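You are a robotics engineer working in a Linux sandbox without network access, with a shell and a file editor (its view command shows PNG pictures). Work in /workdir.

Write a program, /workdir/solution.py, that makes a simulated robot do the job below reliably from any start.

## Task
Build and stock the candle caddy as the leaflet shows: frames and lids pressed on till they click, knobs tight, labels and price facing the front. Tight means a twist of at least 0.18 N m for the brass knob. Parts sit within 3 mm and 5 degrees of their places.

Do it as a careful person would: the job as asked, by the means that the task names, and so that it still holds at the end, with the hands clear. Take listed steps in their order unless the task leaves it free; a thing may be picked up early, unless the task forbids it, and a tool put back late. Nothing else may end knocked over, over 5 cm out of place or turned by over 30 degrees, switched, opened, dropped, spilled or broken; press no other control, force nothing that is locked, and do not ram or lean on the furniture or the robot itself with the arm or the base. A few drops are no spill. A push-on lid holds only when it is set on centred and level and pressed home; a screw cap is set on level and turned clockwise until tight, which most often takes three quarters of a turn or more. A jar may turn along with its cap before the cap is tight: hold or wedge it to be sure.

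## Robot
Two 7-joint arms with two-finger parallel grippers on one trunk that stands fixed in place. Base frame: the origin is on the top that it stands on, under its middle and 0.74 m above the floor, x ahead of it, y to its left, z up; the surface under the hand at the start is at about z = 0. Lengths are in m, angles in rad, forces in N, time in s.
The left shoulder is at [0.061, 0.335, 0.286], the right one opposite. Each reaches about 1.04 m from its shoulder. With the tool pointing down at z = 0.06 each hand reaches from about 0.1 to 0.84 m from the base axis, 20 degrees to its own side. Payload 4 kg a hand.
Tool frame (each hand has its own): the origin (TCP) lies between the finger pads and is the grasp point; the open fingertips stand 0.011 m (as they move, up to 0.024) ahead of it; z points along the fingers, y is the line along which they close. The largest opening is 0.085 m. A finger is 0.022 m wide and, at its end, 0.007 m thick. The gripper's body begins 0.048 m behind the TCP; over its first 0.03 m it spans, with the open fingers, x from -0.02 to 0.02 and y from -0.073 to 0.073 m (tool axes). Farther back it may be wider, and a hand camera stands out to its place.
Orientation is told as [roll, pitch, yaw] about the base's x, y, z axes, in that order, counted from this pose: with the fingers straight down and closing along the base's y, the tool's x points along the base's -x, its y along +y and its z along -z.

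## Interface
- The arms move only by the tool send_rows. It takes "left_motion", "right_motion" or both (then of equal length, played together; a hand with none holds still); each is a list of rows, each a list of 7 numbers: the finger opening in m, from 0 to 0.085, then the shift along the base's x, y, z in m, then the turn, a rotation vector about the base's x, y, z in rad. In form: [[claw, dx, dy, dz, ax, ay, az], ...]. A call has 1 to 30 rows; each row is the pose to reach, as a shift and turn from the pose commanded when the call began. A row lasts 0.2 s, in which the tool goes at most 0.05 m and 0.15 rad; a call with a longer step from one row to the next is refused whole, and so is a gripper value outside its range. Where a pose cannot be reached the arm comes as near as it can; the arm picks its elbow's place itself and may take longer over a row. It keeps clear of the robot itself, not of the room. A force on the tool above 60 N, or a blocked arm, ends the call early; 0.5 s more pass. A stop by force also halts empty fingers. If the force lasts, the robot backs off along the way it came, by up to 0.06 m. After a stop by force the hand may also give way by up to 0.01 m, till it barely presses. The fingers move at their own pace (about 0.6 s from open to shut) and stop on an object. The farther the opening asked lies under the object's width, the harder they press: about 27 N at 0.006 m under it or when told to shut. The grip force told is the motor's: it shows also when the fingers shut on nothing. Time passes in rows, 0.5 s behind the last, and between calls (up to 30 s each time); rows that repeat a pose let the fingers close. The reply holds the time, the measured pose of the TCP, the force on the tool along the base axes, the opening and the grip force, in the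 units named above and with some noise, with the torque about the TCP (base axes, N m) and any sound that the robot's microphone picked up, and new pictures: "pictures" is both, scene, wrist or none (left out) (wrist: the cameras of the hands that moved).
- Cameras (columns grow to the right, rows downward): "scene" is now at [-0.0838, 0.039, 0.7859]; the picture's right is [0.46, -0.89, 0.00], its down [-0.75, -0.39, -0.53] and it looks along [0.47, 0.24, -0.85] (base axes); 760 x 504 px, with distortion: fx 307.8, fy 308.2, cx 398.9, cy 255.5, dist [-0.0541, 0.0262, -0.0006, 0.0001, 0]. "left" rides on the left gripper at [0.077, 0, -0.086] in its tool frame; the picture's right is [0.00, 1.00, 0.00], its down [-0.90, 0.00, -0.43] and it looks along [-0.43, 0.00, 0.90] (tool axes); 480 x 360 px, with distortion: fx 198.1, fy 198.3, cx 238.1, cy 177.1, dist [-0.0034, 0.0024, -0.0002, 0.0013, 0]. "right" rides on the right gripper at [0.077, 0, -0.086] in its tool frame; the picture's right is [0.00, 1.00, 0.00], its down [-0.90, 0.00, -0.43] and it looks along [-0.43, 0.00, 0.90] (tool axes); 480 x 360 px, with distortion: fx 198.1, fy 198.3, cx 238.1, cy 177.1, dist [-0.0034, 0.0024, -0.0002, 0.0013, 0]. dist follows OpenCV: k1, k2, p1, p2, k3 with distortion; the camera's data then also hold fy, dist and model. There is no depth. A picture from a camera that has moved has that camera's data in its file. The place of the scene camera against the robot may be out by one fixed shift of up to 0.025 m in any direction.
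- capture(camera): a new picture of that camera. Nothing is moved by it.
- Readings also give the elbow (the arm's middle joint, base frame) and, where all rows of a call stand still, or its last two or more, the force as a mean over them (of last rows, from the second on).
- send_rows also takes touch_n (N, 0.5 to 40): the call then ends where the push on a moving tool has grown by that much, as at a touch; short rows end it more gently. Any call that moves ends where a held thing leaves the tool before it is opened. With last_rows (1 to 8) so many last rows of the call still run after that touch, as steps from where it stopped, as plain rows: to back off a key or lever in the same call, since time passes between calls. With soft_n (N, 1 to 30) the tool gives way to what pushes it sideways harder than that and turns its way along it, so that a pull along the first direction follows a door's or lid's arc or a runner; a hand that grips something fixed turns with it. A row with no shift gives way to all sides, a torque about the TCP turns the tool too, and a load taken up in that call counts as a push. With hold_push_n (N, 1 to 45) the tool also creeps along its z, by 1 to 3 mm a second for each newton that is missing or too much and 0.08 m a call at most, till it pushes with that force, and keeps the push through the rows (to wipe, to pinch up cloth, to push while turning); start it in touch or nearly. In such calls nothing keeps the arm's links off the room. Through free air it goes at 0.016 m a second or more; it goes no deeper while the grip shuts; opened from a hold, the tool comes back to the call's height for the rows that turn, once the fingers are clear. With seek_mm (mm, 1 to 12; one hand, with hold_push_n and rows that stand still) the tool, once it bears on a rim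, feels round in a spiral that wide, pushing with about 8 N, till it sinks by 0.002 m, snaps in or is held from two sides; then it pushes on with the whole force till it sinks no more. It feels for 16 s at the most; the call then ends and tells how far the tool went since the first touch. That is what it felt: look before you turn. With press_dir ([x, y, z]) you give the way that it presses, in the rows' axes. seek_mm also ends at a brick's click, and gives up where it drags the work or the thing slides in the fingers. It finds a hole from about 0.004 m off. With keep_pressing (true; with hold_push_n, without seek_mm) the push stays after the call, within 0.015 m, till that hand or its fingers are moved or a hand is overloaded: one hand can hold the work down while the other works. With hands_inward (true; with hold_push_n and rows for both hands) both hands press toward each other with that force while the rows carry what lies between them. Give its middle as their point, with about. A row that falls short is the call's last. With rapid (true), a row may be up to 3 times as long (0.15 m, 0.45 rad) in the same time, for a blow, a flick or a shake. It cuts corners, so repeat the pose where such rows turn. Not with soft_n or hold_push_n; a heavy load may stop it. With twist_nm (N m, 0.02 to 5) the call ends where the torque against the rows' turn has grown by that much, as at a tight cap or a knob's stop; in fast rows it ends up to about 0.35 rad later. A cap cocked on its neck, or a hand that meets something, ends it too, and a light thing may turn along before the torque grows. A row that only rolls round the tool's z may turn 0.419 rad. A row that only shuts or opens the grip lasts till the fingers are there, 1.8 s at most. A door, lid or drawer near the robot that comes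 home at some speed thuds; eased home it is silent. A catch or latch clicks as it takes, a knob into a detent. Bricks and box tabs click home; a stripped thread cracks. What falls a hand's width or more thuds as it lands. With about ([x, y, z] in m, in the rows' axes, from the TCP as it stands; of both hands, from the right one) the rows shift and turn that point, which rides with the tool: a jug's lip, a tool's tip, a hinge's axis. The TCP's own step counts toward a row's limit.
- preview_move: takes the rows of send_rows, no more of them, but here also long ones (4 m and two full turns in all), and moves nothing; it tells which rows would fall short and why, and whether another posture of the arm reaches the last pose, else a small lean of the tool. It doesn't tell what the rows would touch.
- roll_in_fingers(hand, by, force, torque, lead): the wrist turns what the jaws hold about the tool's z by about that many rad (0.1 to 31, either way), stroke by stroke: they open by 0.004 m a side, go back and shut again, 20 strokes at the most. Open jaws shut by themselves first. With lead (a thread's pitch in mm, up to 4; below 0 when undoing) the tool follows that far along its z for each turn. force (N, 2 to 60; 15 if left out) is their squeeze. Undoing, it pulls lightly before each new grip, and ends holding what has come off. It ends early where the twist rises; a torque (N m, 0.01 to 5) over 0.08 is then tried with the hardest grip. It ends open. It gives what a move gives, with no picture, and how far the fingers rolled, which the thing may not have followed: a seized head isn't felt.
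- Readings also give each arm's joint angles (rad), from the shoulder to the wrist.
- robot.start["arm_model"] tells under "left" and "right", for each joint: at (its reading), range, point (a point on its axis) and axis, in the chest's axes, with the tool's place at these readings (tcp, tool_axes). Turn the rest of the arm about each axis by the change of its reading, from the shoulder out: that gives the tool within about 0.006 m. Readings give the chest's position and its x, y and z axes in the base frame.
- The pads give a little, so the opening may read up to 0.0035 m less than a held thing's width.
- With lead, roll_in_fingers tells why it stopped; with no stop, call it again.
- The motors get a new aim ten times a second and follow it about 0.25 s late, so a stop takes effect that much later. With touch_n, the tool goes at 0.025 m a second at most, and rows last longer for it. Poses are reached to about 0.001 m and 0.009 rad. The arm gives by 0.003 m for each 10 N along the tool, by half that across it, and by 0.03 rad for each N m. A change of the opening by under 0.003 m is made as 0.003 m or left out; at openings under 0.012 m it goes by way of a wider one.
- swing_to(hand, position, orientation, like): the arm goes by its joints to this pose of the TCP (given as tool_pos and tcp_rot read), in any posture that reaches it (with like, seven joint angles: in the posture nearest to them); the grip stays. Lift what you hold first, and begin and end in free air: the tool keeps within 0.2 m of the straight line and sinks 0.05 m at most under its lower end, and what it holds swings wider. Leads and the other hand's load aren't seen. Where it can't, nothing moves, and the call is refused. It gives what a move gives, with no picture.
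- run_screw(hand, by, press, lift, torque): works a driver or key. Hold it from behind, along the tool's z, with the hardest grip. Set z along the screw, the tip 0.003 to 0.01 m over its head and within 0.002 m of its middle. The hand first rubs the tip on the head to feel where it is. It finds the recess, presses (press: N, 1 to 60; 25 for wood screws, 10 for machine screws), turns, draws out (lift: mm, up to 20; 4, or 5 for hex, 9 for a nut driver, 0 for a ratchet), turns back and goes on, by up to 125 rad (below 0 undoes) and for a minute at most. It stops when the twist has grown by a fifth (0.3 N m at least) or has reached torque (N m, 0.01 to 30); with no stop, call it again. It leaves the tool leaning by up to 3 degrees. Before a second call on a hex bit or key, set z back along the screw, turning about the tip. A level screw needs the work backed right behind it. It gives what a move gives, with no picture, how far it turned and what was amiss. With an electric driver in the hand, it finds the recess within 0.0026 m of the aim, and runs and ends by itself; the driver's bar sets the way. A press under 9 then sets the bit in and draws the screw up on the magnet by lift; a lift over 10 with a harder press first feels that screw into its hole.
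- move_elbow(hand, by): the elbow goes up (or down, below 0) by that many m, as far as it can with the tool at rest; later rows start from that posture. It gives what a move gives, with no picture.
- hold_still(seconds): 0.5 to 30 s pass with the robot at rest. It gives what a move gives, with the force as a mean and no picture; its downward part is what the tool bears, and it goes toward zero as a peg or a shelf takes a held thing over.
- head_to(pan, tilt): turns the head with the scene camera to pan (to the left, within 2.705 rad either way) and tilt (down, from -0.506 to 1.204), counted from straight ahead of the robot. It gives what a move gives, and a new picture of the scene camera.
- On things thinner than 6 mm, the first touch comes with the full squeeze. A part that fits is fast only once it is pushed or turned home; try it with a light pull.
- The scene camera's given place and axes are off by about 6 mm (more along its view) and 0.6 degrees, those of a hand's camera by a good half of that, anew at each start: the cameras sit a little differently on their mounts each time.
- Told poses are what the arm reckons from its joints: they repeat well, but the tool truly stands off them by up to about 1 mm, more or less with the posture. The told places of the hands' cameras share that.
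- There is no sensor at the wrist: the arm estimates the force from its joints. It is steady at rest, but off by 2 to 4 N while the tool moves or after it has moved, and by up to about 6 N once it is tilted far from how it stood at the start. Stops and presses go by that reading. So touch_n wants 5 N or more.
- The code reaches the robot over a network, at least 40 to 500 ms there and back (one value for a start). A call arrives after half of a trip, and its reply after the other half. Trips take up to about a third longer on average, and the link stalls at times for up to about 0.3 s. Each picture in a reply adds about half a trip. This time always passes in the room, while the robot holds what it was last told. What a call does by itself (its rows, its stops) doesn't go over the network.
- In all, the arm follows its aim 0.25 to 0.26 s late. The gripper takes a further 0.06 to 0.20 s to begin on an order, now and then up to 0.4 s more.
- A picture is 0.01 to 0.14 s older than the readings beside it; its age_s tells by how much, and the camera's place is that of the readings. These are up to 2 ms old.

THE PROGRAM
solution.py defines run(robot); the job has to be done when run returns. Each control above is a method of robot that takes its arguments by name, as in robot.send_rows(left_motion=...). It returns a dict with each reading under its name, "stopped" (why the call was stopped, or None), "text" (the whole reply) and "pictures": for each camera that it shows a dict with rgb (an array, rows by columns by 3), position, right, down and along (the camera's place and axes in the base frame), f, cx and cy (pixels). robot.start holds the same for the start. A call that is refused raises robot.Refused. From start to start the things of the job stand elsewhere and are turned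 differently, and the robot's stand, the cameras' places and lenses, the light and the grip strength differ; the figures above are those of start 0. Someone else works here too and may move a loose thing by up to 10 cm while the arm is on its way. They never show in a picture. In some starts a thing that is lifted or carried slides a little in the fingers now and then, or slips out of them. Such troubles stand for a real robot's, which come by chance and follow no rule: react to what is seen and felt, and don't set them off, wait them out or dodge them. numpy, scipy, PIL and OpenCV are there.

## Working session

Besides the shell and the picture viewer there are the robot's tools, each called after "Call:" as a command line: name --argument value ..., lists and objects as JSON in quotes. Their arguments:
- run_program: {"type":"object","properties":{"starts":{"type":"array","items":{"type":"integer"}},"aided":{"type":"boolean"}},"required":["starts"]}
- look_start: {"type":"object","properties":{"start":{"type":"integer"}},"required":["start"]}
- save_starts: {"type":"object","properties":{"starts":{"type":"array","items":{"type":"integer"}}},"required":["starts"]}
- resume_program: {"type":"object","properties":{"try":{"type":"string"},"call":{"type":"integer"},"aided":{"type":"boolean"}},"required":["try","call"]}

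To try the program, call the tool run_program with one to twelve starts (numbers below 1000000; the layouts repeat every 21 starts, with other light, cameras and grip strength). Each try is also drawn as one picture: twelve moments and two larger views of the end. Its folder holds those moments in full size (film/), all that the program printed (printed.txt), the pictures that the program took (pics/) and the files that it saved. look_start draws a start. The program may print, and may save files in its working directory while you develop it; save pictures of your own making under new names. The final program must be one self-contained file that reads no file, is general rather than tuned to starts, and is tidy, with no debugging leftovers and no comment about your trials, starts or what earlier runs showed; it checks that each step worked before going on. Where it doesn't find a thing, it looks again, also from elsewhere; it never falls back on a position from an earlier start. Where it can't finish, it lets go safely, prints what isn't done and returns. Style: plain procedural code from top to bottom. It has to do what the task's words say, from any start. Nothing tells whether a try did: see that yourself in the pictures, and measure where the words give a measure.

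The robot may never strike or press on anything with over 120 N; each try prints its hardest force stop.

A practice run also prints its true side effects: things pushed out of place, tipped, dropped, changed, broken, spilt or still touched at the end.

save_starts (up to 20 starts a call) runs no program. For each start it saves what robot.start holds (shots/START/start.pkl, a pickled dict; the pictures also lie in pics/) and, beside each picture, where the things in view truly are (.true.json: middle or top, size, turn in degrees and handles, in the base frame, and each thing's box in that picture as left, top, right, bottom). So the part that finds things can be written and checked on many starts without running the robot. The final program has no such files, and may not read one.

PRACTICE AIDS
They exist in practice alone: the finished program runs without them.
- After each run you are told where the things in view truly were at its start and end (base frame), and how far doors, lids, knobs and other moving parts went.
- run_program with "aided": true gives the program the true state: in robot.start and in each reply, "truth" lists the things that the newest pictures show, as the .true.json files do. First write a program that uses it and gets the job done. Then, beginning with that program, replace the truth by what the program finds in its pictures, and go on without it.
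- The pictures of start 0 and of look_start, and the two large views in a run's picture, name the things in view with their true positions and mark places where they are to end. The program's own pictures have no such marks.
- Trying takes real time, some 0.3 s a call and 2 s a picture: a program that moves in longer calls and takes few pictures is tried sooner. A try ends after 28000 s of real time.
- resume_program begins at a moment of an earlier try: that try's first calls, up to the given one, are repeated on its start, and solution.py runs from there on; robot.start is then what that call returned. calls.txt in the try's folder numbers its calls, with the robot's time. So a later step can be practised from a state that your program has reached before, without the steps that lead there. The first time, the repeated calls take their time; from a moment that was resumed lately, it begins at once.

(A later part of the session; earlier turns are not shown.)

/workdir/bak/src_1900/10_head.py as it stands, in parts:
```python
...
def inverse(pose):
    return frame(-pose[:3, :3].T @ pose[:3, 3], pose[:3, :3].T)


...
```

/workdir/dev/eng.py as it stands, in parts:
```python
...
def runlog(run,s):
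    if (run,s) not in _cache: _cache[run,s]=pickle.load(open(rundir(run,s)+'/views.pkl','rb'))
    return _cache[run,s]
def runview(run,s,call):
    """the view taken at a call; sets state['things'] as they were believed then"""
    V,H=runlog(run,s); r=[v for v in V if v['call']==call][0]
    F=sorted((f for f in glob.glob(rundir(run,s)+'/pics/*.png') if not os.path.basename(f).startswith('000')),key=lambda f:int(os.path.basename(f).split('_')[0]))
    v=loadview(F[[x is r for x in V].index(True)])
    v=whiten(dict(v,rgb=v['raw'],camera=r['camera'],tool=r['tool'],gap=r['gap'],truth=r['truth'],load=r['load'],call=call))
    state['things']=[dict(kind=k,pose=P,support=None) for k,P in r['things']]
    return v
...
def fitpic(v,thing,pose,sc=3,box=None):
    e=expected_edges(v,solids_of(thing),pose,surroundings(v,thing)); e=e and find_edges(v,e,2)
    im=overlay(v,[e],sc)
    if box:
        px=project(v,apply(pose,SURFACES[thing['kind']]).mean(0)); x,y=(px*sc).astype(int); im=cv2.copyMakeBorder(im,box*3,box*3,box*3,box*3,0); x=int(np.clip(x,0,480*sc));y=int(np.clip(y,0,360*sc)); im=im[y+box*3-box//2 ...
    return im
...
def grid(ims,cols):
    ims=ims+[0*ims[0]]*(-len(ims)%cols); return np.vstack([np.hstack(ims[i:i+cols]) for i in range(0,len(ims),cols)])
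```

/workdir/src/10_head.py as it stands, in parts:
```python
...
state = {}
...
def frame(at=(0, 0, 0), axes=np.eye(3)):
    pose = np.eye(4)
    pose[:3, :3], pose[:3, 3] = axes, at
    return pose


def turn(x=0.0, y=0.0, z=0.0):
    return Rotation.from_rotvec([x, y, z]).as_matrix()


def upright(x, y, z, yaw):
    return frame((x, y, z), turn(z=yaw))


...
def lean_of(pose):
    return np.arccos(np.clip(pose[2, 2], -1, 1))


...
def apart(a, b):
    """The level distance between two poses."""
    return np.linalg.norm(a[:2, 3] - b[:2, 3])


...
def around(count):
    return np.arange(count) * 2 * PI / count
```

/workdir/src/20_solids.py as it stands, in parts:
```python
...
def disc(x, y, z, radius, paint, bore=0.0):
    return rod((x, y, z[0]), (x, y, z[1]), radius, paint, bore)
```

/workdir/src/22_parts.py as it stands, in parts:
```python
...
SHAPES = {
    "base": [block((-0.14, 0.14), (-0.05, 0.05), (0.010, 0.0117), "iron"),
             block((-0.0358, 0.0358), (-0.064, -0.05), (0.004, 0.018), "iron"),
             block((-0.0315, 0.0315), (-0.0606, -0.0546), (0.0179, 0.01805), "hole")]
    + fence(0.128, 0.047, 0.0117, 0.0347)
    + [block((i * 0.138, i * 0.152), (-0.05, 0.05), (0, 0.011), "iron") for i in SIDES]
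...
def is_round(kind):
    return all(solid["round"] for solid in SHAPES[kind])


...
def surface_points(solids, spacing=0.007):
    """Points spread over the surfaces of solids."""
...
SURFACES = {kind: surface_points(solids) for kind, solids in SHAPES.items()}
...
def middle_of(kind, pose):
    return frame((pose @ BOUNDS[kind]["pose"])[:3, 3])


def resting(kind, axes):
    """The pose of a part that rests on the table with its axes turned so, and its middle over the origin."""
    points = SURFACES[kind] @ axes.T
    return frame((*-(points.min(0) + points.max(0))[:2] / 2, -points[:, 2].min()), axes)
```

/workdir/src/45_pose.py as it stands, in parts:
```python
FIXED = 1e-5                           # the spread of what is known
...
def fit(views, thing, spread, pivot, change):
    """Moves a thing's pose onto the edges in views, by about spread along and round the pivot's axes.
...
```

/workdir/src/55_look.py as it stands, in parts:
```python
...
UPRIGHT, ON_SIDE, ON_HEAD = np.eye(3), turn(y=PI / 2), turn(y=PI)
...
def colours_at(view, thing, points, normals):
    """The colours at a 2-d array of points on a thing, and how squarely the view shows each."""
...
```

```bash
cd /workdir && cat dev/log.py dev/resume.py dev/res.sh dev/lg.sh dev/c.sh dev/sub.py; cat dev/eng.py
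```

```text
# ---- development logging
import time as _time, pickle as _pickle, traceback as _tb, os as _os, sys as _sys
np.set_printoptions(precision=4,suppress=True,linewidth=200)
_log=open('log.txt','w'); _G=globals(); _S={'calls':0,'truth':[],'last':{},'t0':_time.time(),'depth':0}
_NAMES={'caddy base':'base','upper tier':'tier','wooden handle bar':'bar','small brown candle':'brown candle','small green candle':'green candle','chalk price sign':'sign','end frame':'frame','brass knob':'knob','small candle lid':'lid'}
def _L(*a): print(*a,file=_log,flush=True)
def _pp(P): return f"{(1000*P[:3,3]).round(1)} {np.degrees(Rotation.from_matrix(P[:3,:3]).as_euler('xyz')).round(1)}"
def _wrapf(name):
    def deco(f):
        inner=_G[name]; _G[name]=lambda *a,**k: f(inner,*a,**k)
    return deco
_minit=Mishap.__init__
def _mi(self,*a):
    _minit(self,*a); _L('!!! MISHAP',a,'call',_S['calls'],' < '.join(f.name for f in _tb.extract_stack()[::-1] if f.name[0] not in '_<')[:120])
Mishap.__init__=_mi
@_wrapf('call')
def _call(inner,control,**k):
    _S['calls']+=1; r=inner(control,**k)
    if 'truth' in r and r.get('pictures'): _S['truth']=r['truth']['things'] if isinstance(r['truth'],dict) else r['truth']
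    if control=='roll_in_fingers' and 'fingers rolled' not in r:
        _L('!!! KEYS',list(r)); r['fingers rolled']=float(r['text'].split('fingers rolled:')[1].split()[0])
    if control in('capture','hold_still') and not r.get('heard'): return r
    h=k.get('hand') or ('right' if 'right_motion' in k else 'left'); rows=k.get(h+'_motion',[]); s=state['readings']
    opts={a:b for a,b in k.items() if a not in(h+'_motion','hand','position','orientation','like','press_dir')}
    _L(f"  #{_S['calls']} t{s['t']:.0f} {h[0]} {control if control!='send_rows' else len(rows)} {opts or ''} p{(1000*tool(h)[:3,3]).round(1)} F{np.round(s[h+'_wrist_force'],0)} gap{1000*s[h+'_finger_gap']:.1f} sw{1000*(np.array(s[h+'_elbow'])-state['shoulder'][h])@unit(np.cross(apply(tool(h),(0,0,-0.31))-state['shoulder'][h],(0,0,1))):.0f} q7 {s[h+'_joint angles'][6]:.2f}",
       *( ['STOP',r['stopped'].split('): ')[-1][:45]] if r.get('stopped') else []),*(['HEARD',r['heard']] if r.get('heard') else []))
    odd=[l for l in r['text'].split('\n') if l.split(':')[0] not in _S['known'] and 'mean force' not in l and 'joints allow' not in l and 'stopped' not in l and l.strip()]
    if odd: _L('     TEXT',str(odd)[:400])
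    return r
def _true(thing,pose):
    c=apply(pose,{'base':(0,-0.007,0)}.get(thing['kind'],(0,0,0)))
    T=[t for t in _S['truth'] if _NAMES.get(t['name'])==thing['kind']]
    if not T: return ''
    t=min(T,key=lambda t:np.hypot(t['centre'][0]-c[0],t['centre'][1]-c[1])+abs(t['foot_top_z'][0]-c[2]))
    dy=np.degrees(wrap(yaw_of(pose)-np.radians(t['yaw'])))
    if thing['kind'] in('frame','tier','bar'): dy=(dy+90)%180-90
    if thing['kind'] in('lid','knob'): dy=0
    return f"ERR {1000*(c[0]-t['centre'][0]):.1f} {1000*(c[1]-t['centre'][1]):.1f} {1000*(c[2]-t['foot_top_z'][0]):.1f} yaw {dy:.1f} tilt {t['tilt']}"
@_wrapf('take_view')
def _tv(inner,hand):
    v=inner(hand); v['call']=_S['calls']; v['hand']=hand
    _S.setdefault('views',[]).append(dict(call=v['call'],hand=hand,tool=v['tool'],gap=v['gap'],camera=v['camera'],truth=_S['truth'],things=[(t['kind'],t['pose']) for t in state['things']],load=state['load'] and [t is state['load']['thing'] for t in state['things']].index(True)))
    return v
@_wrapf('fit')
def _fit(inner,*a,**k):
    r=inner(*a,**k); _S.setdefault('fits',[]).append(r); return r
@_wrapf('home_in')
def _hi(inner,view,thing,spread,pivot=None):
    _S['fits']=[]; P=inner(view,thing,spread,pivot); F=_S['fits']; Q=thing['pose']; b=max(F,key=lambda r:r[1]*min(r[2],30)-100*distance(r[0],Q))
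    A=(Q if pivot is None else pivot)[:3,:3].T
    _S.setdefault('hi',[]).append(dict(call=view.get('call'),index=[t is thing for t in state['things']].index(True),start=Q,spread=spread,pivot=pivot,result=P,things=[(t['kind'],t['pose']) for t in state['things']],full=_pickle.loads(_pickle.dumps(state['things']))))
    _L(f"    fit@{view.get('call')} {thing['kind']} {'HELD ' if spread is IN_FINGERS else ''}{'NONE ' if P is None else ''}q{b[1]:.2f} n{b[2]} x{len(F)} moved {(1000*A@(b[0][:3,3]-Q[:3,3])).round(1)} {(1000*A@turn_between(Q,b[0])).round(0)} at {(1000*b[0][:3,3]).round(1)}",_true(thing,b[0]))
    return P
for _n in('read_label','read_price'):
    @_wrapf(_n)
    def _rl(inner,views,thing):
        Q=thing['pose']; r=inner(views,thing); _L(f"    front@{views[-1].get('call')} {r} turned {np.degrees(turn_between(Q,thing['pose'])[2]):.1f} off camera {np.degrees(wrap(heading_of(views[-1]['tool'])-yaw_of(thing['pose'])+PI/2)):.0f}",_true(thing,thing['pose'])); return r
@_wrapf('plan')
def _plan(inner,thing,goal):
    t=_time.time(); r=inner(thing,goal)
    _L(f"    plan {thing['kind']} {thing['pose'][:2,3].round(3)}",r and f"{r['hand']} e{r['effort']:.2f} head {np.degrees(heading_of(inverse(thing['pose'])@r['grasp'])):.0f} lean {np.arccos(min(1,-r['grip'][2,2])):.1f}",f'{_time.time()-t:.1f}s'); return r
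@_wrapf('calibrate')
def _cal(inner,hand,base):
    inner(hand,base); _L('  mount',hand,_pp(state['mount'][hand]),'base',_pp(base['pose']),_true(base,base['pose']))
@_wrapf('survey')
def _sv(inner):
    inner()
    for t in state['things']: _L('   ',t['kind'],_pp(t['pose']))
@_wrapf('persist')
def _per(inner,action,*a):
    if action is _G['install']:
        _L(f"== install {a[0]['kind']} call {_S['calls']} t{state['readings']['t']:.0f} real {_time.time()-_S['t0']:.0f} cpu {_time.process_time():.0f}")
    def act(*b):
        try: return action(*b)
        except Mishap: raise
        except Exception: _L('!!! CRASH',_tb.format_exc()[-1500:]); raise
    return inner(act,*a)
@_wrapf('recover')
def _rec(inner):
    try: return inner()
    except Mishap: raise
    except Exception: _L('!!! CRASH',_tb.format_exc()[-1500:]); raise
@_wrapf('examine')
def _ex(inner,hand,thing,guesses):
    _S['fits']=[]; _L(' - examine',thing['kind'],len(guesses),_pp(guesses[0])); t=_time.time(); P=inner(hand,thing,guesses)
    _S.setdefault('hi',[]).append(dict(call=_S['calls'],index=[t is thing for t in state['things']].index(True),guesses=guesses,result=P,full=_pickle.loads(_pickle.dumps(state['things']))))
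    best={}
    for r in _S['fits']:
        k=(round(lean_of(r[0])/PI*2),round(r[0][2,1]) if thing['kind']=='sign' else 0)
        if k not in best or r[1]**2*r[2]**.5>best[k][1]**2*best[k][2]**.5: best[k]=r
    _L(f"    examined@{_S['calls']}",' | '.join(f"{k} q{r[1]:.2f} n{r[2]}" for k,r in best.items()),'->',None if P is None else _pp(P),f'{_time.time()-t:.0f}s')
    if P is not None:
        m=middle_of(thing['kind'],P); T=[t for t in _S['truth'] if _NAMES.get(t['name'])==thing['kind']]
        if T: t=min(T,key=lambda t:np.linalg.norm(m[:3,3]-t['centre'])); _L('    TRUE middle err',(1000*(m[:3,3]-t['centre'])).round(1),'tilt',t['tilt'],'yaw',t['yaw'])
    return P
@_wrapf('look_ahead')
def _la(inner,thing,support,seat):
    _S['fits']=[]; Q=support['pose']; inner(thing,support,seat)
    if thing['kind']=='knob' and _S['fits']: r=_S['fits'][-1]; _L(f"    stud@{_S['calls']} q{r[1]:.2f} n{r[2]} moved {(1000*(r[0]-Q)[:3,3]).round(1)}",_true(support,r[0]))
for _n in('stand_up','face_front','fetch','set_down','let_go','search','stopover','put_back','press_lid','screw_on','inspect','look_ahead','find_front','withdraw'):
    def _mk(n):
        @_wrapf(n)
        def _w(inner,*a):
            _L(' -',n); return inner(*a)
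    _mk(_n)
@_wrapf('easiest')
def _ea(inner,kind,goal,used):
    used=list(used); _os.makedirs('states',exist_ok=True)
    _pickle.dump(({k:v for k,v in state.items() if k not in('robot','readings')},used),open(f"states/{_S['calls']}.pkl",'wb'))
    return inner(kind,goal,used)
@_wrapf('run')
def _run(inner,robot):
    _S['known']=set(robot.start)|{'taken','heard'}
    try: (_G.get('_experiment') or inner)(robot)
    finally:
        _pickle.dump((_S.get('views'),_S.get('hi')),open('views.pkl','wb'))
        _L(f"END calls {_S['calls']} t{state['readings']['t']:.0f} real {_time.time()-_S['t0']:.0f} cpu {_time.process_time():.0f}")

def _experiment(robot):
    begin(robot)
    st,used=_pickle.load(open(RESUME,'rb')); state.update(st); _S['calls']=int(RESUME.split('/')[-1][:-4])
    done=dict(zip(['base']+[s[0] for s in STEPS],used))
    try:
        for name, kind, support, at in STEPS[len(used)-1:UPTO]:
            if kind == "tier": persist(make_room)
            part = easiest(kind, done[support]["pose"] @ frame(at), done.values())
            persist(install, part, done[support], frame(at))
            done[name] = part
        for thing in state["things"]:
            if "home" in thing:
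                persist(carry, thing, thing["home"])
        print("The caddy is built and stocked.")
    except Mishap as mishap:
        print(f"Stopped: {mishap}.")
    withdraw()
#!/bin/bash
# res.sh run start call [upto]: build for resume_program
cd /workdir
python3 - "$@" <<'P'
import sys,base64
r,s,c=sys.argv[1:4]; up=sys.argv[4] if len(sys.argv)>4 else 'None'
b=base64.b64encode(open(f'runs/{int(r):03d}_start{s}/states/{c}.pkl','rb').read())
t=open('dev/resume.py').read().replace("_pickle.load(open(RESUME,'rb'))","_pickle.loads(__import__('base64').b64decode(_BLOB))")
open('tmp/_res.py','w').write(f"\nRESUME='x/{c}.pkl'; UPTO={up}\n_BLOB={b!r}\n"+t)
P
dev/mk.sh log tmp/_res.py
#!/bin/bash
# lg.sh run start [from to]
f=/workdir/runs/$(printf %03d $((10#$1)))_start$2/log.txt
if [ -n "$3" ]; then awk -v a=$3 -v b=$4 '/^  #/{n=substr($1,2)+0} n>=a&&n<=b' $f; else cat $f; fi | sed -E 's/\[ +/[/g; s/ +\]/]/g; s/([0-9])\.([] ])/\1\2/g; s/  +/ /g' | cut -c1-${W:-190}
#!/bin/bash
sed -E "s/\[ +/[/g; s/ +\]/]/g; s/([0-9])\.([] ])/\1\2/g; s/  +/ /g; s/sw-?[0-9]+ q7 [-0-9.]+//; s/the force on the tool changed.*w//; s/\{'touch_n': 6\}/T/; s/ tilt 0//; s/; the comm.*//; s/< act < persist.*//; s/ t[0-9]+ / /" | cut -c1-${W:-150}
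def sub(f,a,b,n=1):
    import glob
    f=glob.glob('/workdir/src/'+f+'*')[0] if '/' not in f else f
    s=open(f).read(); assert s.count(a)>=1,(f,a); open(f,'w').write(s.replace(a,b,n))
def between(f,a,b,new):
    import glob
    f=glob.glob('/workdir/src/'+f+'*')[0] if '/' not in f else f
    s=open(f).read(); i=s.index(a); j=s.index(b,i) if b else len(s); open(f,'w').write(s[:i]+new+s[j:])
from scipy.optimize import least_squares
import glob,json,pickle,os
_root='/workdir/src/'
for _f in sorted(glob.glob(_root+'*.py')):
    exec(compile(open(_f).read(),_f,'exec'),globals())
np.set_printoptions(precision=4,suppress=True,linewidth=170)
CAM_IN_TOOL=frame((0.077,0,-0.086),np.array([[0,1,0],[-0.9029,0,-0.4298],[-0.4298,0,0.9029]]).T)
def loadview(f,mount=None,gap=0.085):
    f=f[:-4] if f.endswith('.png') else f
    c=json.load(open(f+'.json')); rgb=cv2.imread(f+'.png')[:,:,::-1].astype(np.float32)
    A=np.array([c['right'],c['down'],c['along']]).T;U,_,Vt=np.linalg.svd(A)
    told=frame(c['position'],U@Vt)
    g=rgb.sum(2); white=np.median(rgb[g>np.percentile(g,70)],0)
    v=dict(rgb=rgb/white,raw=rgb,told=told,camera=told,lens=np.array([[c['f'],0,c['cx']],[0,c['fy'],c['cy']],[0,0,1]]),dist=np.array(c['dist'],float),gap=gap,name=f)
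    v['tool']=told@inverse(CAM_IN_TOOL)
    if mount is not None: v['camera']=told@frame(mount[:3],turn(*mount[3:]))
    return v
def overlay(view,edges_list,sc=3,gamma=0.7):
    im=(255*np.clip(view['rgb']*0.9,0,1)**gamma).astype(np.uint8)[:,:,::-1]
    im=cv2.resize(im,None,fx=sc,fy=sc,interpolation=cv2.INTER_CUBIC)
    for e in edges_list:
        if e is None: continue
        for i,p in enumerate(e['pixels']):
            q=tuple(int(round(x)) for x in (p+0.5)*sc-0.5)
            ok='found' in e and e['found'][i]
            cv2.circle(im,q,1,((0,255,0) if np.linalg.norm(e['target'][i]-p)<0.6 else (0,200,255)) if ok else (0,0,255),-1)
    return im
def wireframe(view,scene,sc=3,gamma=0.6):
    H,W=view['rgb'].shape[:2]
    im=(255*np.clip(view['rgb']*0.9,0,1)**gamma).astype(np.uint8)[:,:,::-1]
    im=cv2.resize(im,None,fx=sc,fy=sc,interpolation=cv2.INTER_CUBIC)
    for solids,pose in scene:
        for s in solids:
            sh,d,w=edges_of(s,apply(inverse(pose@s['pose']),view['camera'][:3,3]),view['lens'][0,0]*1.5)
            P=apply(pose@s['pose'],sh*s['half']);px=project(view,P)
            ok=in_picture(view,px,0)
            if not ok.any(): continue
            P,px,w=P[ok],px[ok],w[ok]
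            vis=cast(view,scene,px)[1]>np.linalg.norm(P-view['camera'][:3,3],axis=1)-0.0005-4*w
            for p in px[vis]:
                q=np.round((p+0.5)*sc-0.5).astype(int); im[q[1],q[0]]=(0,0,255)
    return im
def ortho(view,pose,nx,ny,res):
    u,v=np.meshgrid((np.arange(nx)-(nx-1)/2)*res,-(np.arange(ny)-(ny-1)/2)*res)
    im=sample(view['rgb'],project(view,apply(pose,np.stack([u,v,0*u],-1))))
    return (255*np.clip(im*0.9,0,1)**0.6).astype(np.uint8)[:,:,::-1].copy()
def ruler(im,res,step=0.01):
    H,W=im.shape[:2]
    for t in np.arange(-0.3,0.3,step):
        x=int(round(t/res+(W-1)/2));y=int(round(t/res+(H-1)/2));big=abs(round(t/step))%5==0
        cv2.line(im,(x,0),(x,14 if big else 6),(0,0,255));cv2.line(im,(0,y),(14 if big else 6,y),(0,0,255))
    return im
def finger_tip(gap): return 0.011+0.013*(1-(gap/0.085)**2.3)
def grip0(gap):
    tip=finger_tip(gap);g=gap/2
    s=[block((-0.04,0.04),(-0.045,0.045),(-0.09,-0.066),'unknown'),block((-0.021,0.021),(-0.075,0.075),(-0.09,-0.046),'unknown')]
    for k in(-1,1):
        s+=[block((-0.013,0.013),(k*(g-0.001),k*(g+0.017)),(tip-0.04,tip+0.002),'unknown'),block((-0.022,0.022),(k*(g-0.012),k*(g+0.04)),(-0.05,tip-0.034),'unknown')]
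    return s
def geofit(views,make,par,poses,free,mount,fitmount=False,reaches=(6,3,2,2),others=lambda v:[],full=False,which=None):
    """par: dict of geometry; poses: list of [x,y,yaw,(z)] ; which: pose index per view"""
    which=which or [0]*len(views)
    x=np.r_[mount,-0.1,np.ravel(poses),[par[k] for k in free]]; L=len(poses[0]); n=len(poses)*L
    def unpack(x):
        p=dict(par);p.update(zip(free,x[7+n:]))
        Ps=[frame((a[0],a[1],a[3] if L>3 else 0),(turn(a[4],a[5],0) if L>4 else np.eye(3))@turn(z=a[2])) for a in x[7:7+n].reshape(-1,L)]
        return frame(x[:3],turn(*x[3:6])),x[6],Ps,make(p),p
    x0=x.copy()
    for reach in reaches:
        M,sw,Ps,S,p=unpack(x);E=[]
        for v,w in zip(views,which):
            v['camera']=v['told']@M
            e=expected_edges(v,S,Ps[w],[(hand_solids(v['gap']),v['tool'])]+others(v)); E.append(e and find_edges(v,e,reach))
        def res(x):
            M,sw,Ps,S,p=unpack(x);out=[]
            PO=np.array([s['pose'] for s in S]);HA=np.array([s['half'] for s in S])
            for v,e,w in zip(views,E,which):
                if e is None: continue
                o=e['owner'];loc=e['shares']*HA[o];BO=np.array([s['bore'] for s in S])[o];rad=np.hypot(*e['shares'][:,:2].T);inn=(BO>0)&(rad<0.999)
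                loc[inn,:2]=e['shares'][inn,:2]/rad[inn,None]*BO[inn,None];pts=np.einsum('nij,nj->ni',PO[o,:3,:3],loc)+PO[o,:3,3]
                out.append(misses(v,dict(e,points=pts),Ps[w],sw,v['told']@M)[e['found']])
            out.append((x[:6]-x0[:6])*(10 if fitmount else 1e6)); out.append((x[7+n:]-x0[7+n:])*100); out.append([(x[6]+0.1)*1e4]); out.append(x[7:7+n]-x0[7:7+n])
            return np.concatenate(out)
        r=least_squares(res,x,loss='soft_l1',f_scale=reach/8,x_scale=1e-3,max_nfev=25);x=r.x
    M,sw,Ps,S,p=unpack(x)
    print('mount',x[:6],'swell',round(x[6],3),'poses',x[7:7+n],'mad',np.median(np.abs(r.fun)),len(r.fun))
    print({k:round(float(p[k])*1000,2) for k in free})
    for v in views: v['camera']=v['told']@M
    return x[:6],Ps,S,p,E

def crop(v,scene,P,w=480,h=480,sc=6,gamma=1.0):
    x,y=(project(v,np.array(P,float))*sc).astype(int); im=cv2.copyMakeBorder(wireframe(v,scene,sc,gamma),h,h,w,w,0); return im[y+h//2:y+h//2+h,x+w//2:x+w//2+w]

NAMES={'caddy base':'base','upper tier':'tier','wooden handle bar':'bar','small brown candle':'brown candle','small green candle':'green candle','chalk price sign':'sign','end frame':'frame','brass knob':'knob','small candle lid':'lid'}
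def truth_things(s):
    T=[]
    seen=set()
    for f in sorted(glob.glob(f'/workdir/shots/{s%21}/pics/*.true.json')):
        for t in json.load(open(f))['things']:
            if t['name'] not in NAMES: continue
            key=(t['name'],tuple(t['centre']))
            if key in seen: continue
            seen.add(key)
            k=NAMES[t['name']]; P=upright(*t['centre'][:2],t['foot_top_z'][0],np.radians(t['yaw']))
            if k=='base': P=P@frame((0,0.007,0))
            T.append(dict(kind=k,pose=P))
            if k=='sign': T.append(dict(kind='stand',pose=P@frame((0,0,-0.006))))
    F=[t['pose'] for t in T if t['kind']=='frame']
    if len(F)==2: T.append(dict(kind='rack',pose=upright(*(F[0][:2,3]+F[1][:2,3])/2,0,yaw_of(F[0]))))
    return T
def survey_views(s,run='018'):
    return [loadview(f) for f in sorted(glob.glob(f'/workdir/runs/{run}_start{s}/pics/*left.png'))[1:6]]

def rundir(run,s): return f'/workdir/runs/{int(run):03d}_start{s}'
_cache={}
def runlog(run,s):
    if (run,s) not in _cache: _cache[run,s]=pickle.load(open(rundir(run,s)+'/views.pkl','rb'))
    return _cache[run,s]
def runview(run,s,call):
    """the view taken at a call; sets state['things'] as they were believed then"""
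    V,H=runlog(run,s); r=[v for v in V if v['call']==call][0]
    F=sorted((f for f in glob.glob(rundir(run,s)+'/pics/*.png') if not os.path.basename(f).startswith('000')),key=lambda f:int(os.path.basename(f).split('_')[0]))
    v=loadview(F[[x is r for x in V].index(True)])
    v=whiten(dict(v,rgb=v['raw'],camera=r['camera'],tool=r['tool'],gap=r['gap'],truth=r['truth'],load=r['load'],call=call))
    state['things']=[dict(kind=k,pose=P,support=None) for k,P in r['things']]
    return v
def runfits(run,s,call): return [h for h in runlog(run,s)[1] if h['call']==call]
def fitpic(v,thing,pose,sc=3,box=None):
    e=expected_edges(v,solids_of(thing),pose,surroundings(v,thing)); e=e and find_edges(v,e,2)
    im=overlay(v,[e],sc)
    if box:
        px=project(v,apply(pose,SURFACES[thing['kind']]).mean(0)); x,y=(px*sc).astype(int); im=cv2.copyMakeBorder(im,box*3,box*3,box*3,box*3,0); x=int(np.clip(x,0,480*sc));y=int(np.clip(y,0,360*sc)); im=im[y+box*3-box//2:y+box*3+box//2,x+box*3-box//2:x+box*3+box//2]
    return im
def runfit(run,s,call,k=-1):
    """view, thing and record of the k-th fit at a call, with state['things'] as they were"""
    v=runview(run,s,call); h=runfits(run,s,call)[k]; state['things']=pickle.loads(pickle.dumps(h['full']))
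    return v,state['things'][h['index']],h
def grid(ims,cols):
    ims=ims+[0*ims[0]]*(-len(ims)%cols); return np.vstack([np.hstack(ims[i:i+cols]) for i in range(0,len(ims),cols)])
```

```bash
cd /workdir && grep -n "MISHAP" runs/027_start13/log.txt | cut -c1-170 | head -14; dev/lg.sh 27 13 177 215 | dev/c.sh | head -70
```

```text
111:!!! MISHAP ('the brown candle does not sit right',) call 96 inspect < install < act < persist < run
144:!!! MISHAP ('the brown candle does not sit right',) call 120 inspect < install < act < persist < run
172:!!! MISHAP ('the brown candle does not sit right',) call 140 inspect < install < act < persist < run
222:!!! MISHAP ('the green candle has slipped out',) call 174 follow < glide < rise < fetch < take_up < bring < install < act < persist < run
225:!!! MISHAP ('the green candle has slipped out',) call 175 follow < travel < put_back < recover < persist < run
228:!!! MISHAP ('the green candle has slipped out',) call 176 follow < travel < put_back < recover < persist < run
274:!!! MISHAP ('the green candle is nowhere to be seen',) call 250 search < recover < persist < run
316:!!! MISHAP ('the green candle is nowhere to be seen',) call 321 search < recover < persist < run
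358:!!! MISHAP ('the green candle is nowhere to be seen',) call 392 search < recover < persist < run
400:!!! MISHAP ('the green candle is nowhere to be seen',) call 463 search < recover < persist < run
449:!!! MISHAP ('the green candle is nowhere to be seen',) call 543 search < recover < persist < run
481:!!! MISHAP ('the left hand fell short',) call 589 follow < travel < overviews < search < recover < persist < run
512:!!! MISHAP ('the left hand fell short',) call 634 follow < travel < overviews < search < recover < persist < run
543:!!! MISHAP ('the left hand fell short',) call 678 follow < travel < overviews < search < recover < persist < run
 #177 l 3 p[335.7 576.8 181.8] F[-1 -0 -3] gap0.0 
 - search
 #178 l 6 p[397 551.8 309.1] F[-1 -1 -2] gap0.0 
 fit@180 green candle NONE q0.00 n0 x17 moved [0 0 0] [0 0 0] at [334.9 577.6 0] ERR 36.9 57.6 9.0 yaw 86.6 tilt 90
 - examine green candle 3 [316.9 539.2 23.4] [132 90 0]
 #181 l 8 p[327 502.5 138.9] F[0 1 -4] gap0.0 
 #184 l 17 p[295.6 550.2 139.2] F[1 0 -1] gap0.0 
 #187 l 21 p[297 527.5 143.9] F[1 1 -3] gap0.0 
 #188 l 10 p[296 517.6 144.1] F[0 -0 -2] gap0.0 
 examined@190 (1, 0) q0.57 n163 | (0, 0) q0.10 n22 -> None 25s
 - examine green candle 2 [316 524 0] [0 0 0]
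 #191 l 4 p[302.7 491.8 147] F[-2 3 -1] gap0.0 
 #194 l 17 p[350.5 524 147.2] F[-2 -0 -4] gap0.0 
 #197 l 20 p[291.1 547.7 147] F[1 -1 -2] gap0.0 
 examined@199 (0, 0) q0.08 n19 -> None 16s
 #200 l 12 p[335 645 308.6] F[0 -1 -2] gap0.0 
 fit@202 green candle NONE q0.00 n0 x17 moved [0 0 0] [0 0 0] at [334.9 577.6 0] ERR 36.9 57.6 9.0 yaw 86.6 tilt 90
 #203 l 17 p[273.2 552.4 308.8] F[1 1 -2] gap0.0 
 fit@205 green candle NONE q0.00 n0 x17 moved [0 0 0] [0 0 0] at [334.9 577.6 0] ERR 36.9 57.6 9.0 yaw 86.6 tilt 90
 #206 l 21 p[258.5 681.9 400.8] F[-1 0 -3] gap0.0 
 #207 l 3 p[250.7 704.2 399.7] F[2 1 -3] gap0.0 
 #210 l 7 p[428.8 530.3 400.1] F[-1 2 -2] gap0.0 
 #213 l 7 p[477.7 287.7 400.4] F[-0 1 -3] gap0.0 
```

```bash
cd /workdir && cat > tmp/t1.py <<'E'
exec(open('dev/eng.py').read())
import time
ims=[]
for s in (11,13,16):
    V,H=runlog(27,s)
    ex=[h for h in H if 'guesses' in h]
    h=ex[0]
    calls=[v['call'] for v in V if v['call']<=h['call']][-3:]
    views=[runview(27,s,c) for c in calls]
    state['things']=pickle.loads(pickle.dumps(h['full'])); thing=state['things'][h['index']]
    T=[t for t in views[-1]['truth'] if 'candle' in t['name'] and 'lid' not in t['name'] and t['tilt']>30]
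    print(s,calls,[(t['centre'],t['yaw'],t['tilt']) for t in T],[ (g[:3,3].round(3),round(lean_of(g),1)) for g in h['guesses']])
    kind=thing['kind'];results=[];guesses=h['guesses'];place=middle_of(kind,guesses[0]);t0=time.time()
    for guess in (guess for guess in guesses if apart(middle_of(kind, guess), place) < 0.03):
        middle, was = middle_of(kind, guess), thing["pose"]
        for yaw in around(1 if abs(guess[2, 2]) > 0.95 else 12 if is_round(kind) else 2):
            thing["pose"] = middle @ frame(axes=turn(z=yaw)) @ inverse(middle) @ guess
            results += [fit(views, thing, (0.008, 0.008, FIXED, FIXED, FIXED, 0.2), middle, np.r_[step, 0, 0, 0, 0])
                        for step in 0.004 * np.array([(0, 0), (1, 0), (-1, 0), (0, 1), (0, -1)])]
        thing["pose"] = was
    results.sort(key=lambda result: -result[1] ** 2 * result[2] ** 0.5)
    for r in results[:3]+results[10:11]: print('  ',round(r[1],2),r[2],middle_of(kind,r[0])[:3,3].round(4),np.degrees(np.arctan2(r[0][1,2],r[0][0,2])).round(1))
    print(time.time()-t0)
    thing['pose']=results[0][0]
    ims+=[fitpic(v,thing,thing['pose'],4,420) for v in views]
cv2.imwrite('tmp/a.png',grid(ims,3))
E
python3 tmp/t1.py
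```

```text
11 [137, 140, 144] [([0.309, 0.547, 0.024], 84.0, 90)] [(array([0.343, 0.544, 0.023]), np.float64(1.6)), (array([0.296, 0.556, 0.   ]), np.float64(0.0)), (array([0.324, 0.552, 0.   ]), np.float64(0.0)), (array([0.595, 0.343, 0.023]), np.float64(1.6)), (array([0.593, 0.395, 0.023]), np.float64(1.6)), (array([0.604, 0.7  , 0.   ]), np.float64(0.0))]
   0.56 160 [0.3103 0.5469 0.0234] -4.7
   0.54 160 [0.3103 0.5468 0.0234] -5.2
   0.54 160 [0.3102 0.547  0.0234] -5.3
   0.22 63 [0.3104 0.5486 0.0234] -21.3
8.802141666412354
13 [183, 186, 190] [([0.298, 0.52, 0.024], -43.0, 90)] [(array([0.317, 0.539, 0.023]), np.float64(1.6)), (array([0.316, 0.524, 0.   ]), np.float64(0.0)), (array([0.292, 0.504, 0.   ]), np.float64(0.0))]
   0.57 163 [0.2963 0.5188 0.0234] 49.2
   0.58 153 [0.2964 0.5193 0.0234] -132.0
   0.58 153 [0.2965 0.5193 0.0234] -131.9
   0.2 57 [0.2957 0.5202 0.0234] 24.3
8.760954141616821
16 [93, 96, 100] [([0.532, 0.436, 0.024], 50.0, 90)] [(array([0.557, 0.418, 0.023]), np.float64(1.6)), (array([0.528, 0.448, 0.   ]), np.float64(0.0)), (array([0.653, 0.279, 0.023]), np.float64(1.6)), (array([0.659, 0.243, 0.023]), np.float64(1.6)), (array([0.652, 0.26 , 0.   ]), np.float64(0.0)), (array([0.648, 0.4  , 0.   ]), np.float64(0.0))]
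   0.49 141 [0.5318 0.4368 0.0234] -40.6
   0.49 140 [0.5317 0.4364 0.0234] -39.7
   0.49 138 [0.5317 0.4365 0.0234] -39.8
   0.18 59 [0.5287 0.4347 0.0234] -60.9
8.771069765090942
```

View /workdir/tmp/a.png

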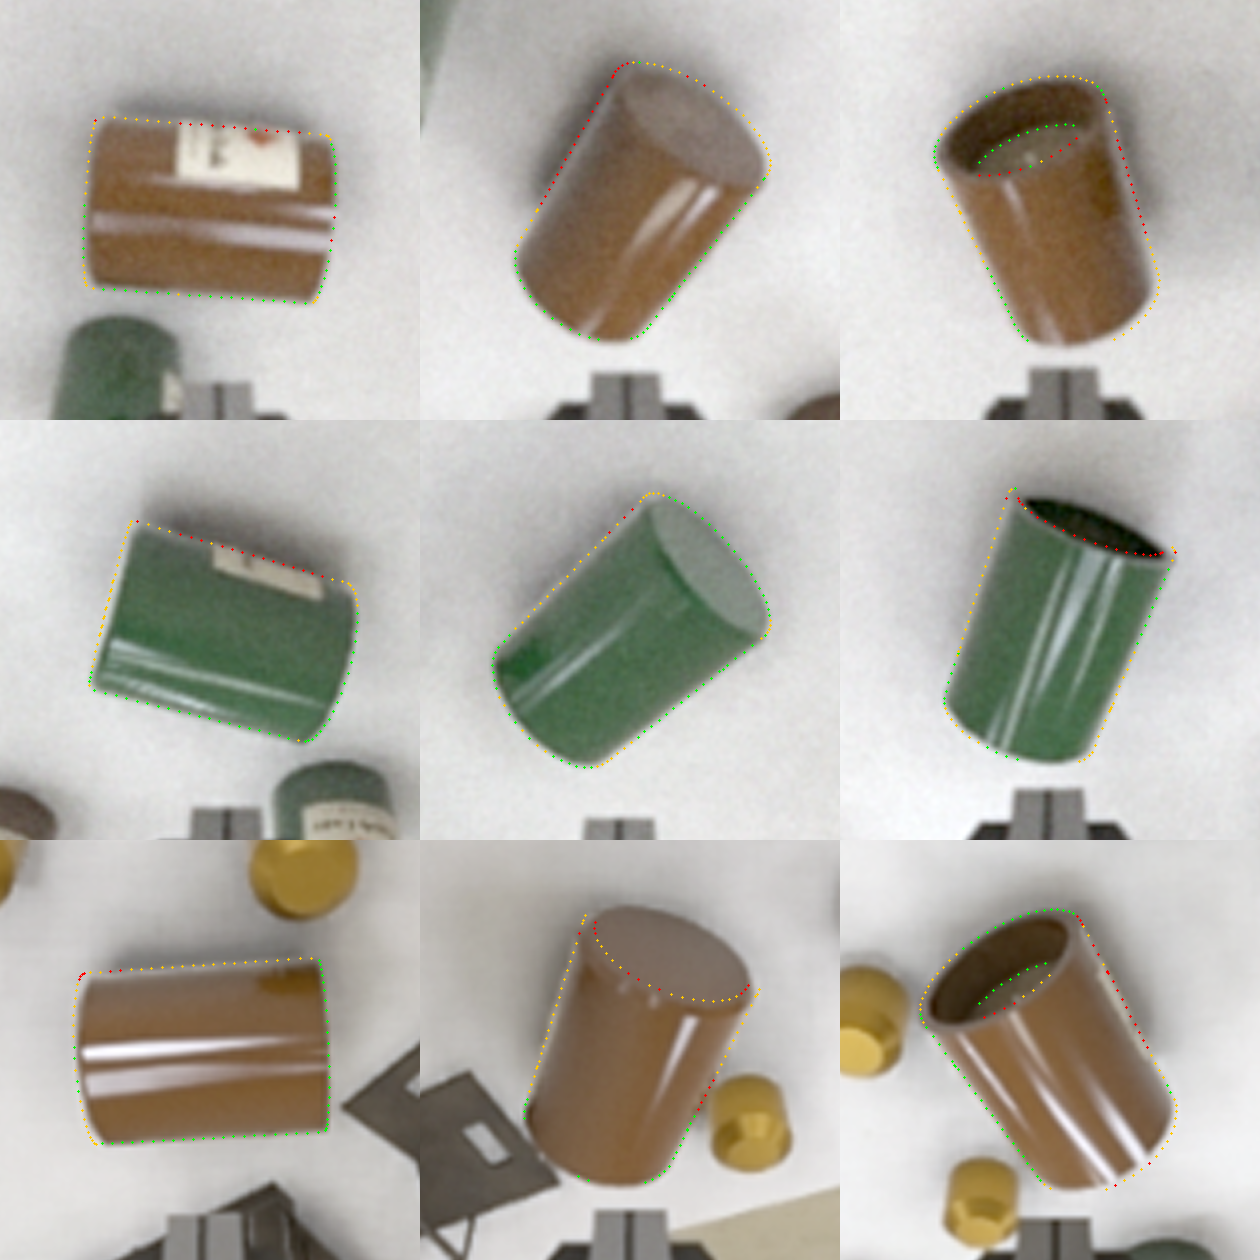

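```bash
cd /workdir && cat > tmp/t1.py <<'E'
exec(open('dev/eng.py').read())
import time
D=[]
for s in (11,13,16):
    V,H=runlog(27,s)
    ex=[h for h in H if 'guesses' in h]
    for h in ex[:1]:
        calls=[v['call'] for v in V if v['call']<=h['call']][-3:]
        views=[runview(27,s,c) for c in calls]
        T=[t for t in views[-1]['truth'] if 'candle' in t['name'] and 'lid' not in t['name'] and t['tilt']>30][0]
        D.append((s,h,views,T))
for R,z0,z1 in ((0.0235,0,0.0625),(0.0226,0.001,0.0615),(0.022,0.001,0.0612),(0.0223,0.0015,0.061),(0.0215,0.001,0.0612)):
    def solids_of(thing): return [disc(0,0,(z0,z1),R,thing['kind'].split()[0])]
    out=[]
    for s,h,views,T in D:
        state['things']=pickle.loads(pickle.dumps(h['full'])); thing=state['things'][h['index']]
        thing['pose']=upright(*T['centre'][:2],0,np.radians(T['yaw']-90))@resting(thing['kind'],ON_SIDE)
        r=fit(views, thing, (0.008, 0.008, FIXED, FIXED, FIXED, 0.2), middle_of(thing['kind'],thing['pose']), np.zeros(6))
        out.append((round(float(r[1]),2),int(r[2]),(1000*(middle_of(thing['kind'],r[0])[:3,3]-T['centre'])).round(1)))
        if R==0.022:
            thing['pose']=r[0]
            x,y=np.meshgrid(*[np.linspace(-0.013,0.013,7)]*2)
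            for v in views:
                for z,n in((0,-1),(0.0625,1)):
                    c,w=colours_at(v,thing,np.dstack([x,y,0*x+z]),np.dstack([0*x,0*x,0*x+n]))
                    if w.sum()>1: print('   ',s,v['call'],z,w.mean().round(2),np.percentile(c.mean(2)[w>0],[10,50,90]).round(2))
    print(R,z0,z1,out)
E
python3 tmp/t1.py
```

```text
0.0235 0 0.0625 [(0.53, 143, array([ 1. ,  0.2, -0.6])), (0.54, 151, array([-1.7, -0.7, -0.6])), (0.46, 122, array([-0.2,  0.5, -0.6]))]
0.0226 0.001 0.0615 [(0.57, 152, array([ 2. ,  0.3, -0.6])), (0.53, 143, array([-1.5, -0.6, -0.6])), (0.57, 153, array([ 0.7,  0.3, -0.6]))]
    11 140 0 0.26 [0.37 0.41 0.44]
    11 144 0.0625 0.33 [0.1  0.13 0.26]
    13 186 0 0.17 [0.44 0.45 0.48]
    13 190 0.0625 0.07 [0.03 0.06 0.18]
    16 96 0 0.31 [0.33 0.35 0.36]
    16 100 0.0625 0.26 [0.1  0.12 0.19]
0.022 0.001 0.0612 [(0.52, 137, array([ 2.1,  1.2, -0.6])), (0.36, 98, array([-1.5, -1.2, -0.6])), (0.45, 121, array([-0.1,  0.7, -0.6]))]
0.0223 0.0015 0.061 [(0.47, 122, array([ 0.8,  0.8, -0.6])), (0.45, 122, array([-1.7, -1.2, -0.6])), (0.47, 127, array([-0.2,  1.1, -0.6]))]
0.0215 0.001 0.0612 [(0.42, 108, array([ 0.9,  1.2, -0.6])), (0.3, 80, array([-1.7, -1. , -0.6])), (0.46, 124, array([-0.5,  0.9, -0.6]))]
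```

```bash
cd /workdir && cat > tmp/t2.py <<'E'
exec(open('dev/eng.py').read())
import time
s=17
V,H=runlog(27,s)
h=[h for h in H if 'guesses' in h][0]
calls=[v['call'] for v in V if v['call']<=h['call']][-3:]
views=[runview(27,s,c) for c in calls]
state['things']=pickle.loads(pickle.dumps(h['full'])); thing=state['things'][h['index']]
T=[t for t in views[-1]['truth'] if 'knob' in t['name'] and t['tilt']>30][0]; print(calls,T, [(g[:3,3].round(3),round(lean_of(g),1)) for g in h['guesses']])
ims=[]
for shape in (SHAPES['knob'],[disc(0,0,(0,0.0192),0.0125,'brass')]+[disc(0,0,(0.019,z),r,'brass') for z,r in ((0.0208,0.011),(0.0224,0.0095),(0.024,0.008))]):
  SHAPES['knob']=shape; SURFACES['knob']=surface_points(shape,0.003)
  for tilt in (90,134,180):
    guess=upright(*T['centre'][:2],0,0)@resting('knob',turn(y=np.radians(tilt)))
    middle=middle_of('knob',guess);results=[]
    for yaw in around(12):
        thing["pose"] = middle @ frame(axes=turn(z=yaw)) @ inverse(middle) @ guess
        results += [fit(views, thing, (0.008, 0.008, FIXED, FIXED, FIXED, 0.2), middle, np.r_[step, 0, 0, 0, 0])
                    for step in 0.004 * np.array([(0, 0)])]
    results.sort(key=lambda result: -result[1] ** 2 * result[2] ** 0.5)
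    for r in results[:2]+results[5:6]: print(tilt,'  ',round(r[1],2),r[2],middle_of('knob',r[0])[:3,3].round(4),np.degrees(np.arctan2(r[0][1,2],r[0][0,2])).round(1))
    thing['pose']=results[0][0]
    if tilt==134: ims+=[fitpic(v,thing,thing['pose'],8,400) for v in views]
cv2.imwrite('tmp/a.png',grid(ims,3))
E
python3 tmp/t2.py
```

```text
[479, 482, 486] {'name': 'brass knob', 'centre': [0.573, 0.469, 0.014], 'size': [0.026, 0.026, 0.024], 'yaw': -13.0, 'tilt': 134, 'foot_top_z': [-0.006, 0.034]} [(array([0.576, 0.468, 0.   ]), np.float64(0.0)), (array([0.572, 0.468, 0.024]), np.float64(3.1)), (array([0.571, 0.48 , 0.012]), np.float64(1.6))]
90    0.59 79 [0.5723 0.4698 0.0124] -161.0
90    0.53 72 [0.5723 0.4696 0.0124] -172.6
90    0.39 50 [0.5747 0.4677 0.0124] -85.2
134    0.98 123 [0.5718 0.4694 0.0143] -172.0
134    0.97 121 [0.5718 0.4694 0.0143] -173.0
134    0.45 57 [0.5743 0.4714 0.0143] 82.4
180    0.28 34 [0.5732 0.4688 0.012 ] 129.5
180    0.28 34 [0.5732 0.4688 0.012 ] 129.5
180    0.27 34 [0.5731 0.469  0.012 ] 135.2
90    0.63 91 [0.5722 0.4697 0.0124] -159.8
90    0.61 86 [0.5722 0.4698 0.0124] -170.6
90    0.41 56 [0.5745 0.4678 0.0124] -85.3
134    0.99 128 [0.5718 0.4694 0.0141] -172.8
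134    0.99 128 [0.5718 0.4694 0.0141] -172.2
134    0.44 59 [0.5741 0.4718 0.0141] 85.1
180    0.28 34 [0.5732 0.4688 0.012 ] 128.8
180    0.28 34 [0.5732 0.4688 0.012 ] 128.8
180    0.27 34 [0.5731 0.469  0.012 ] 128.6
```

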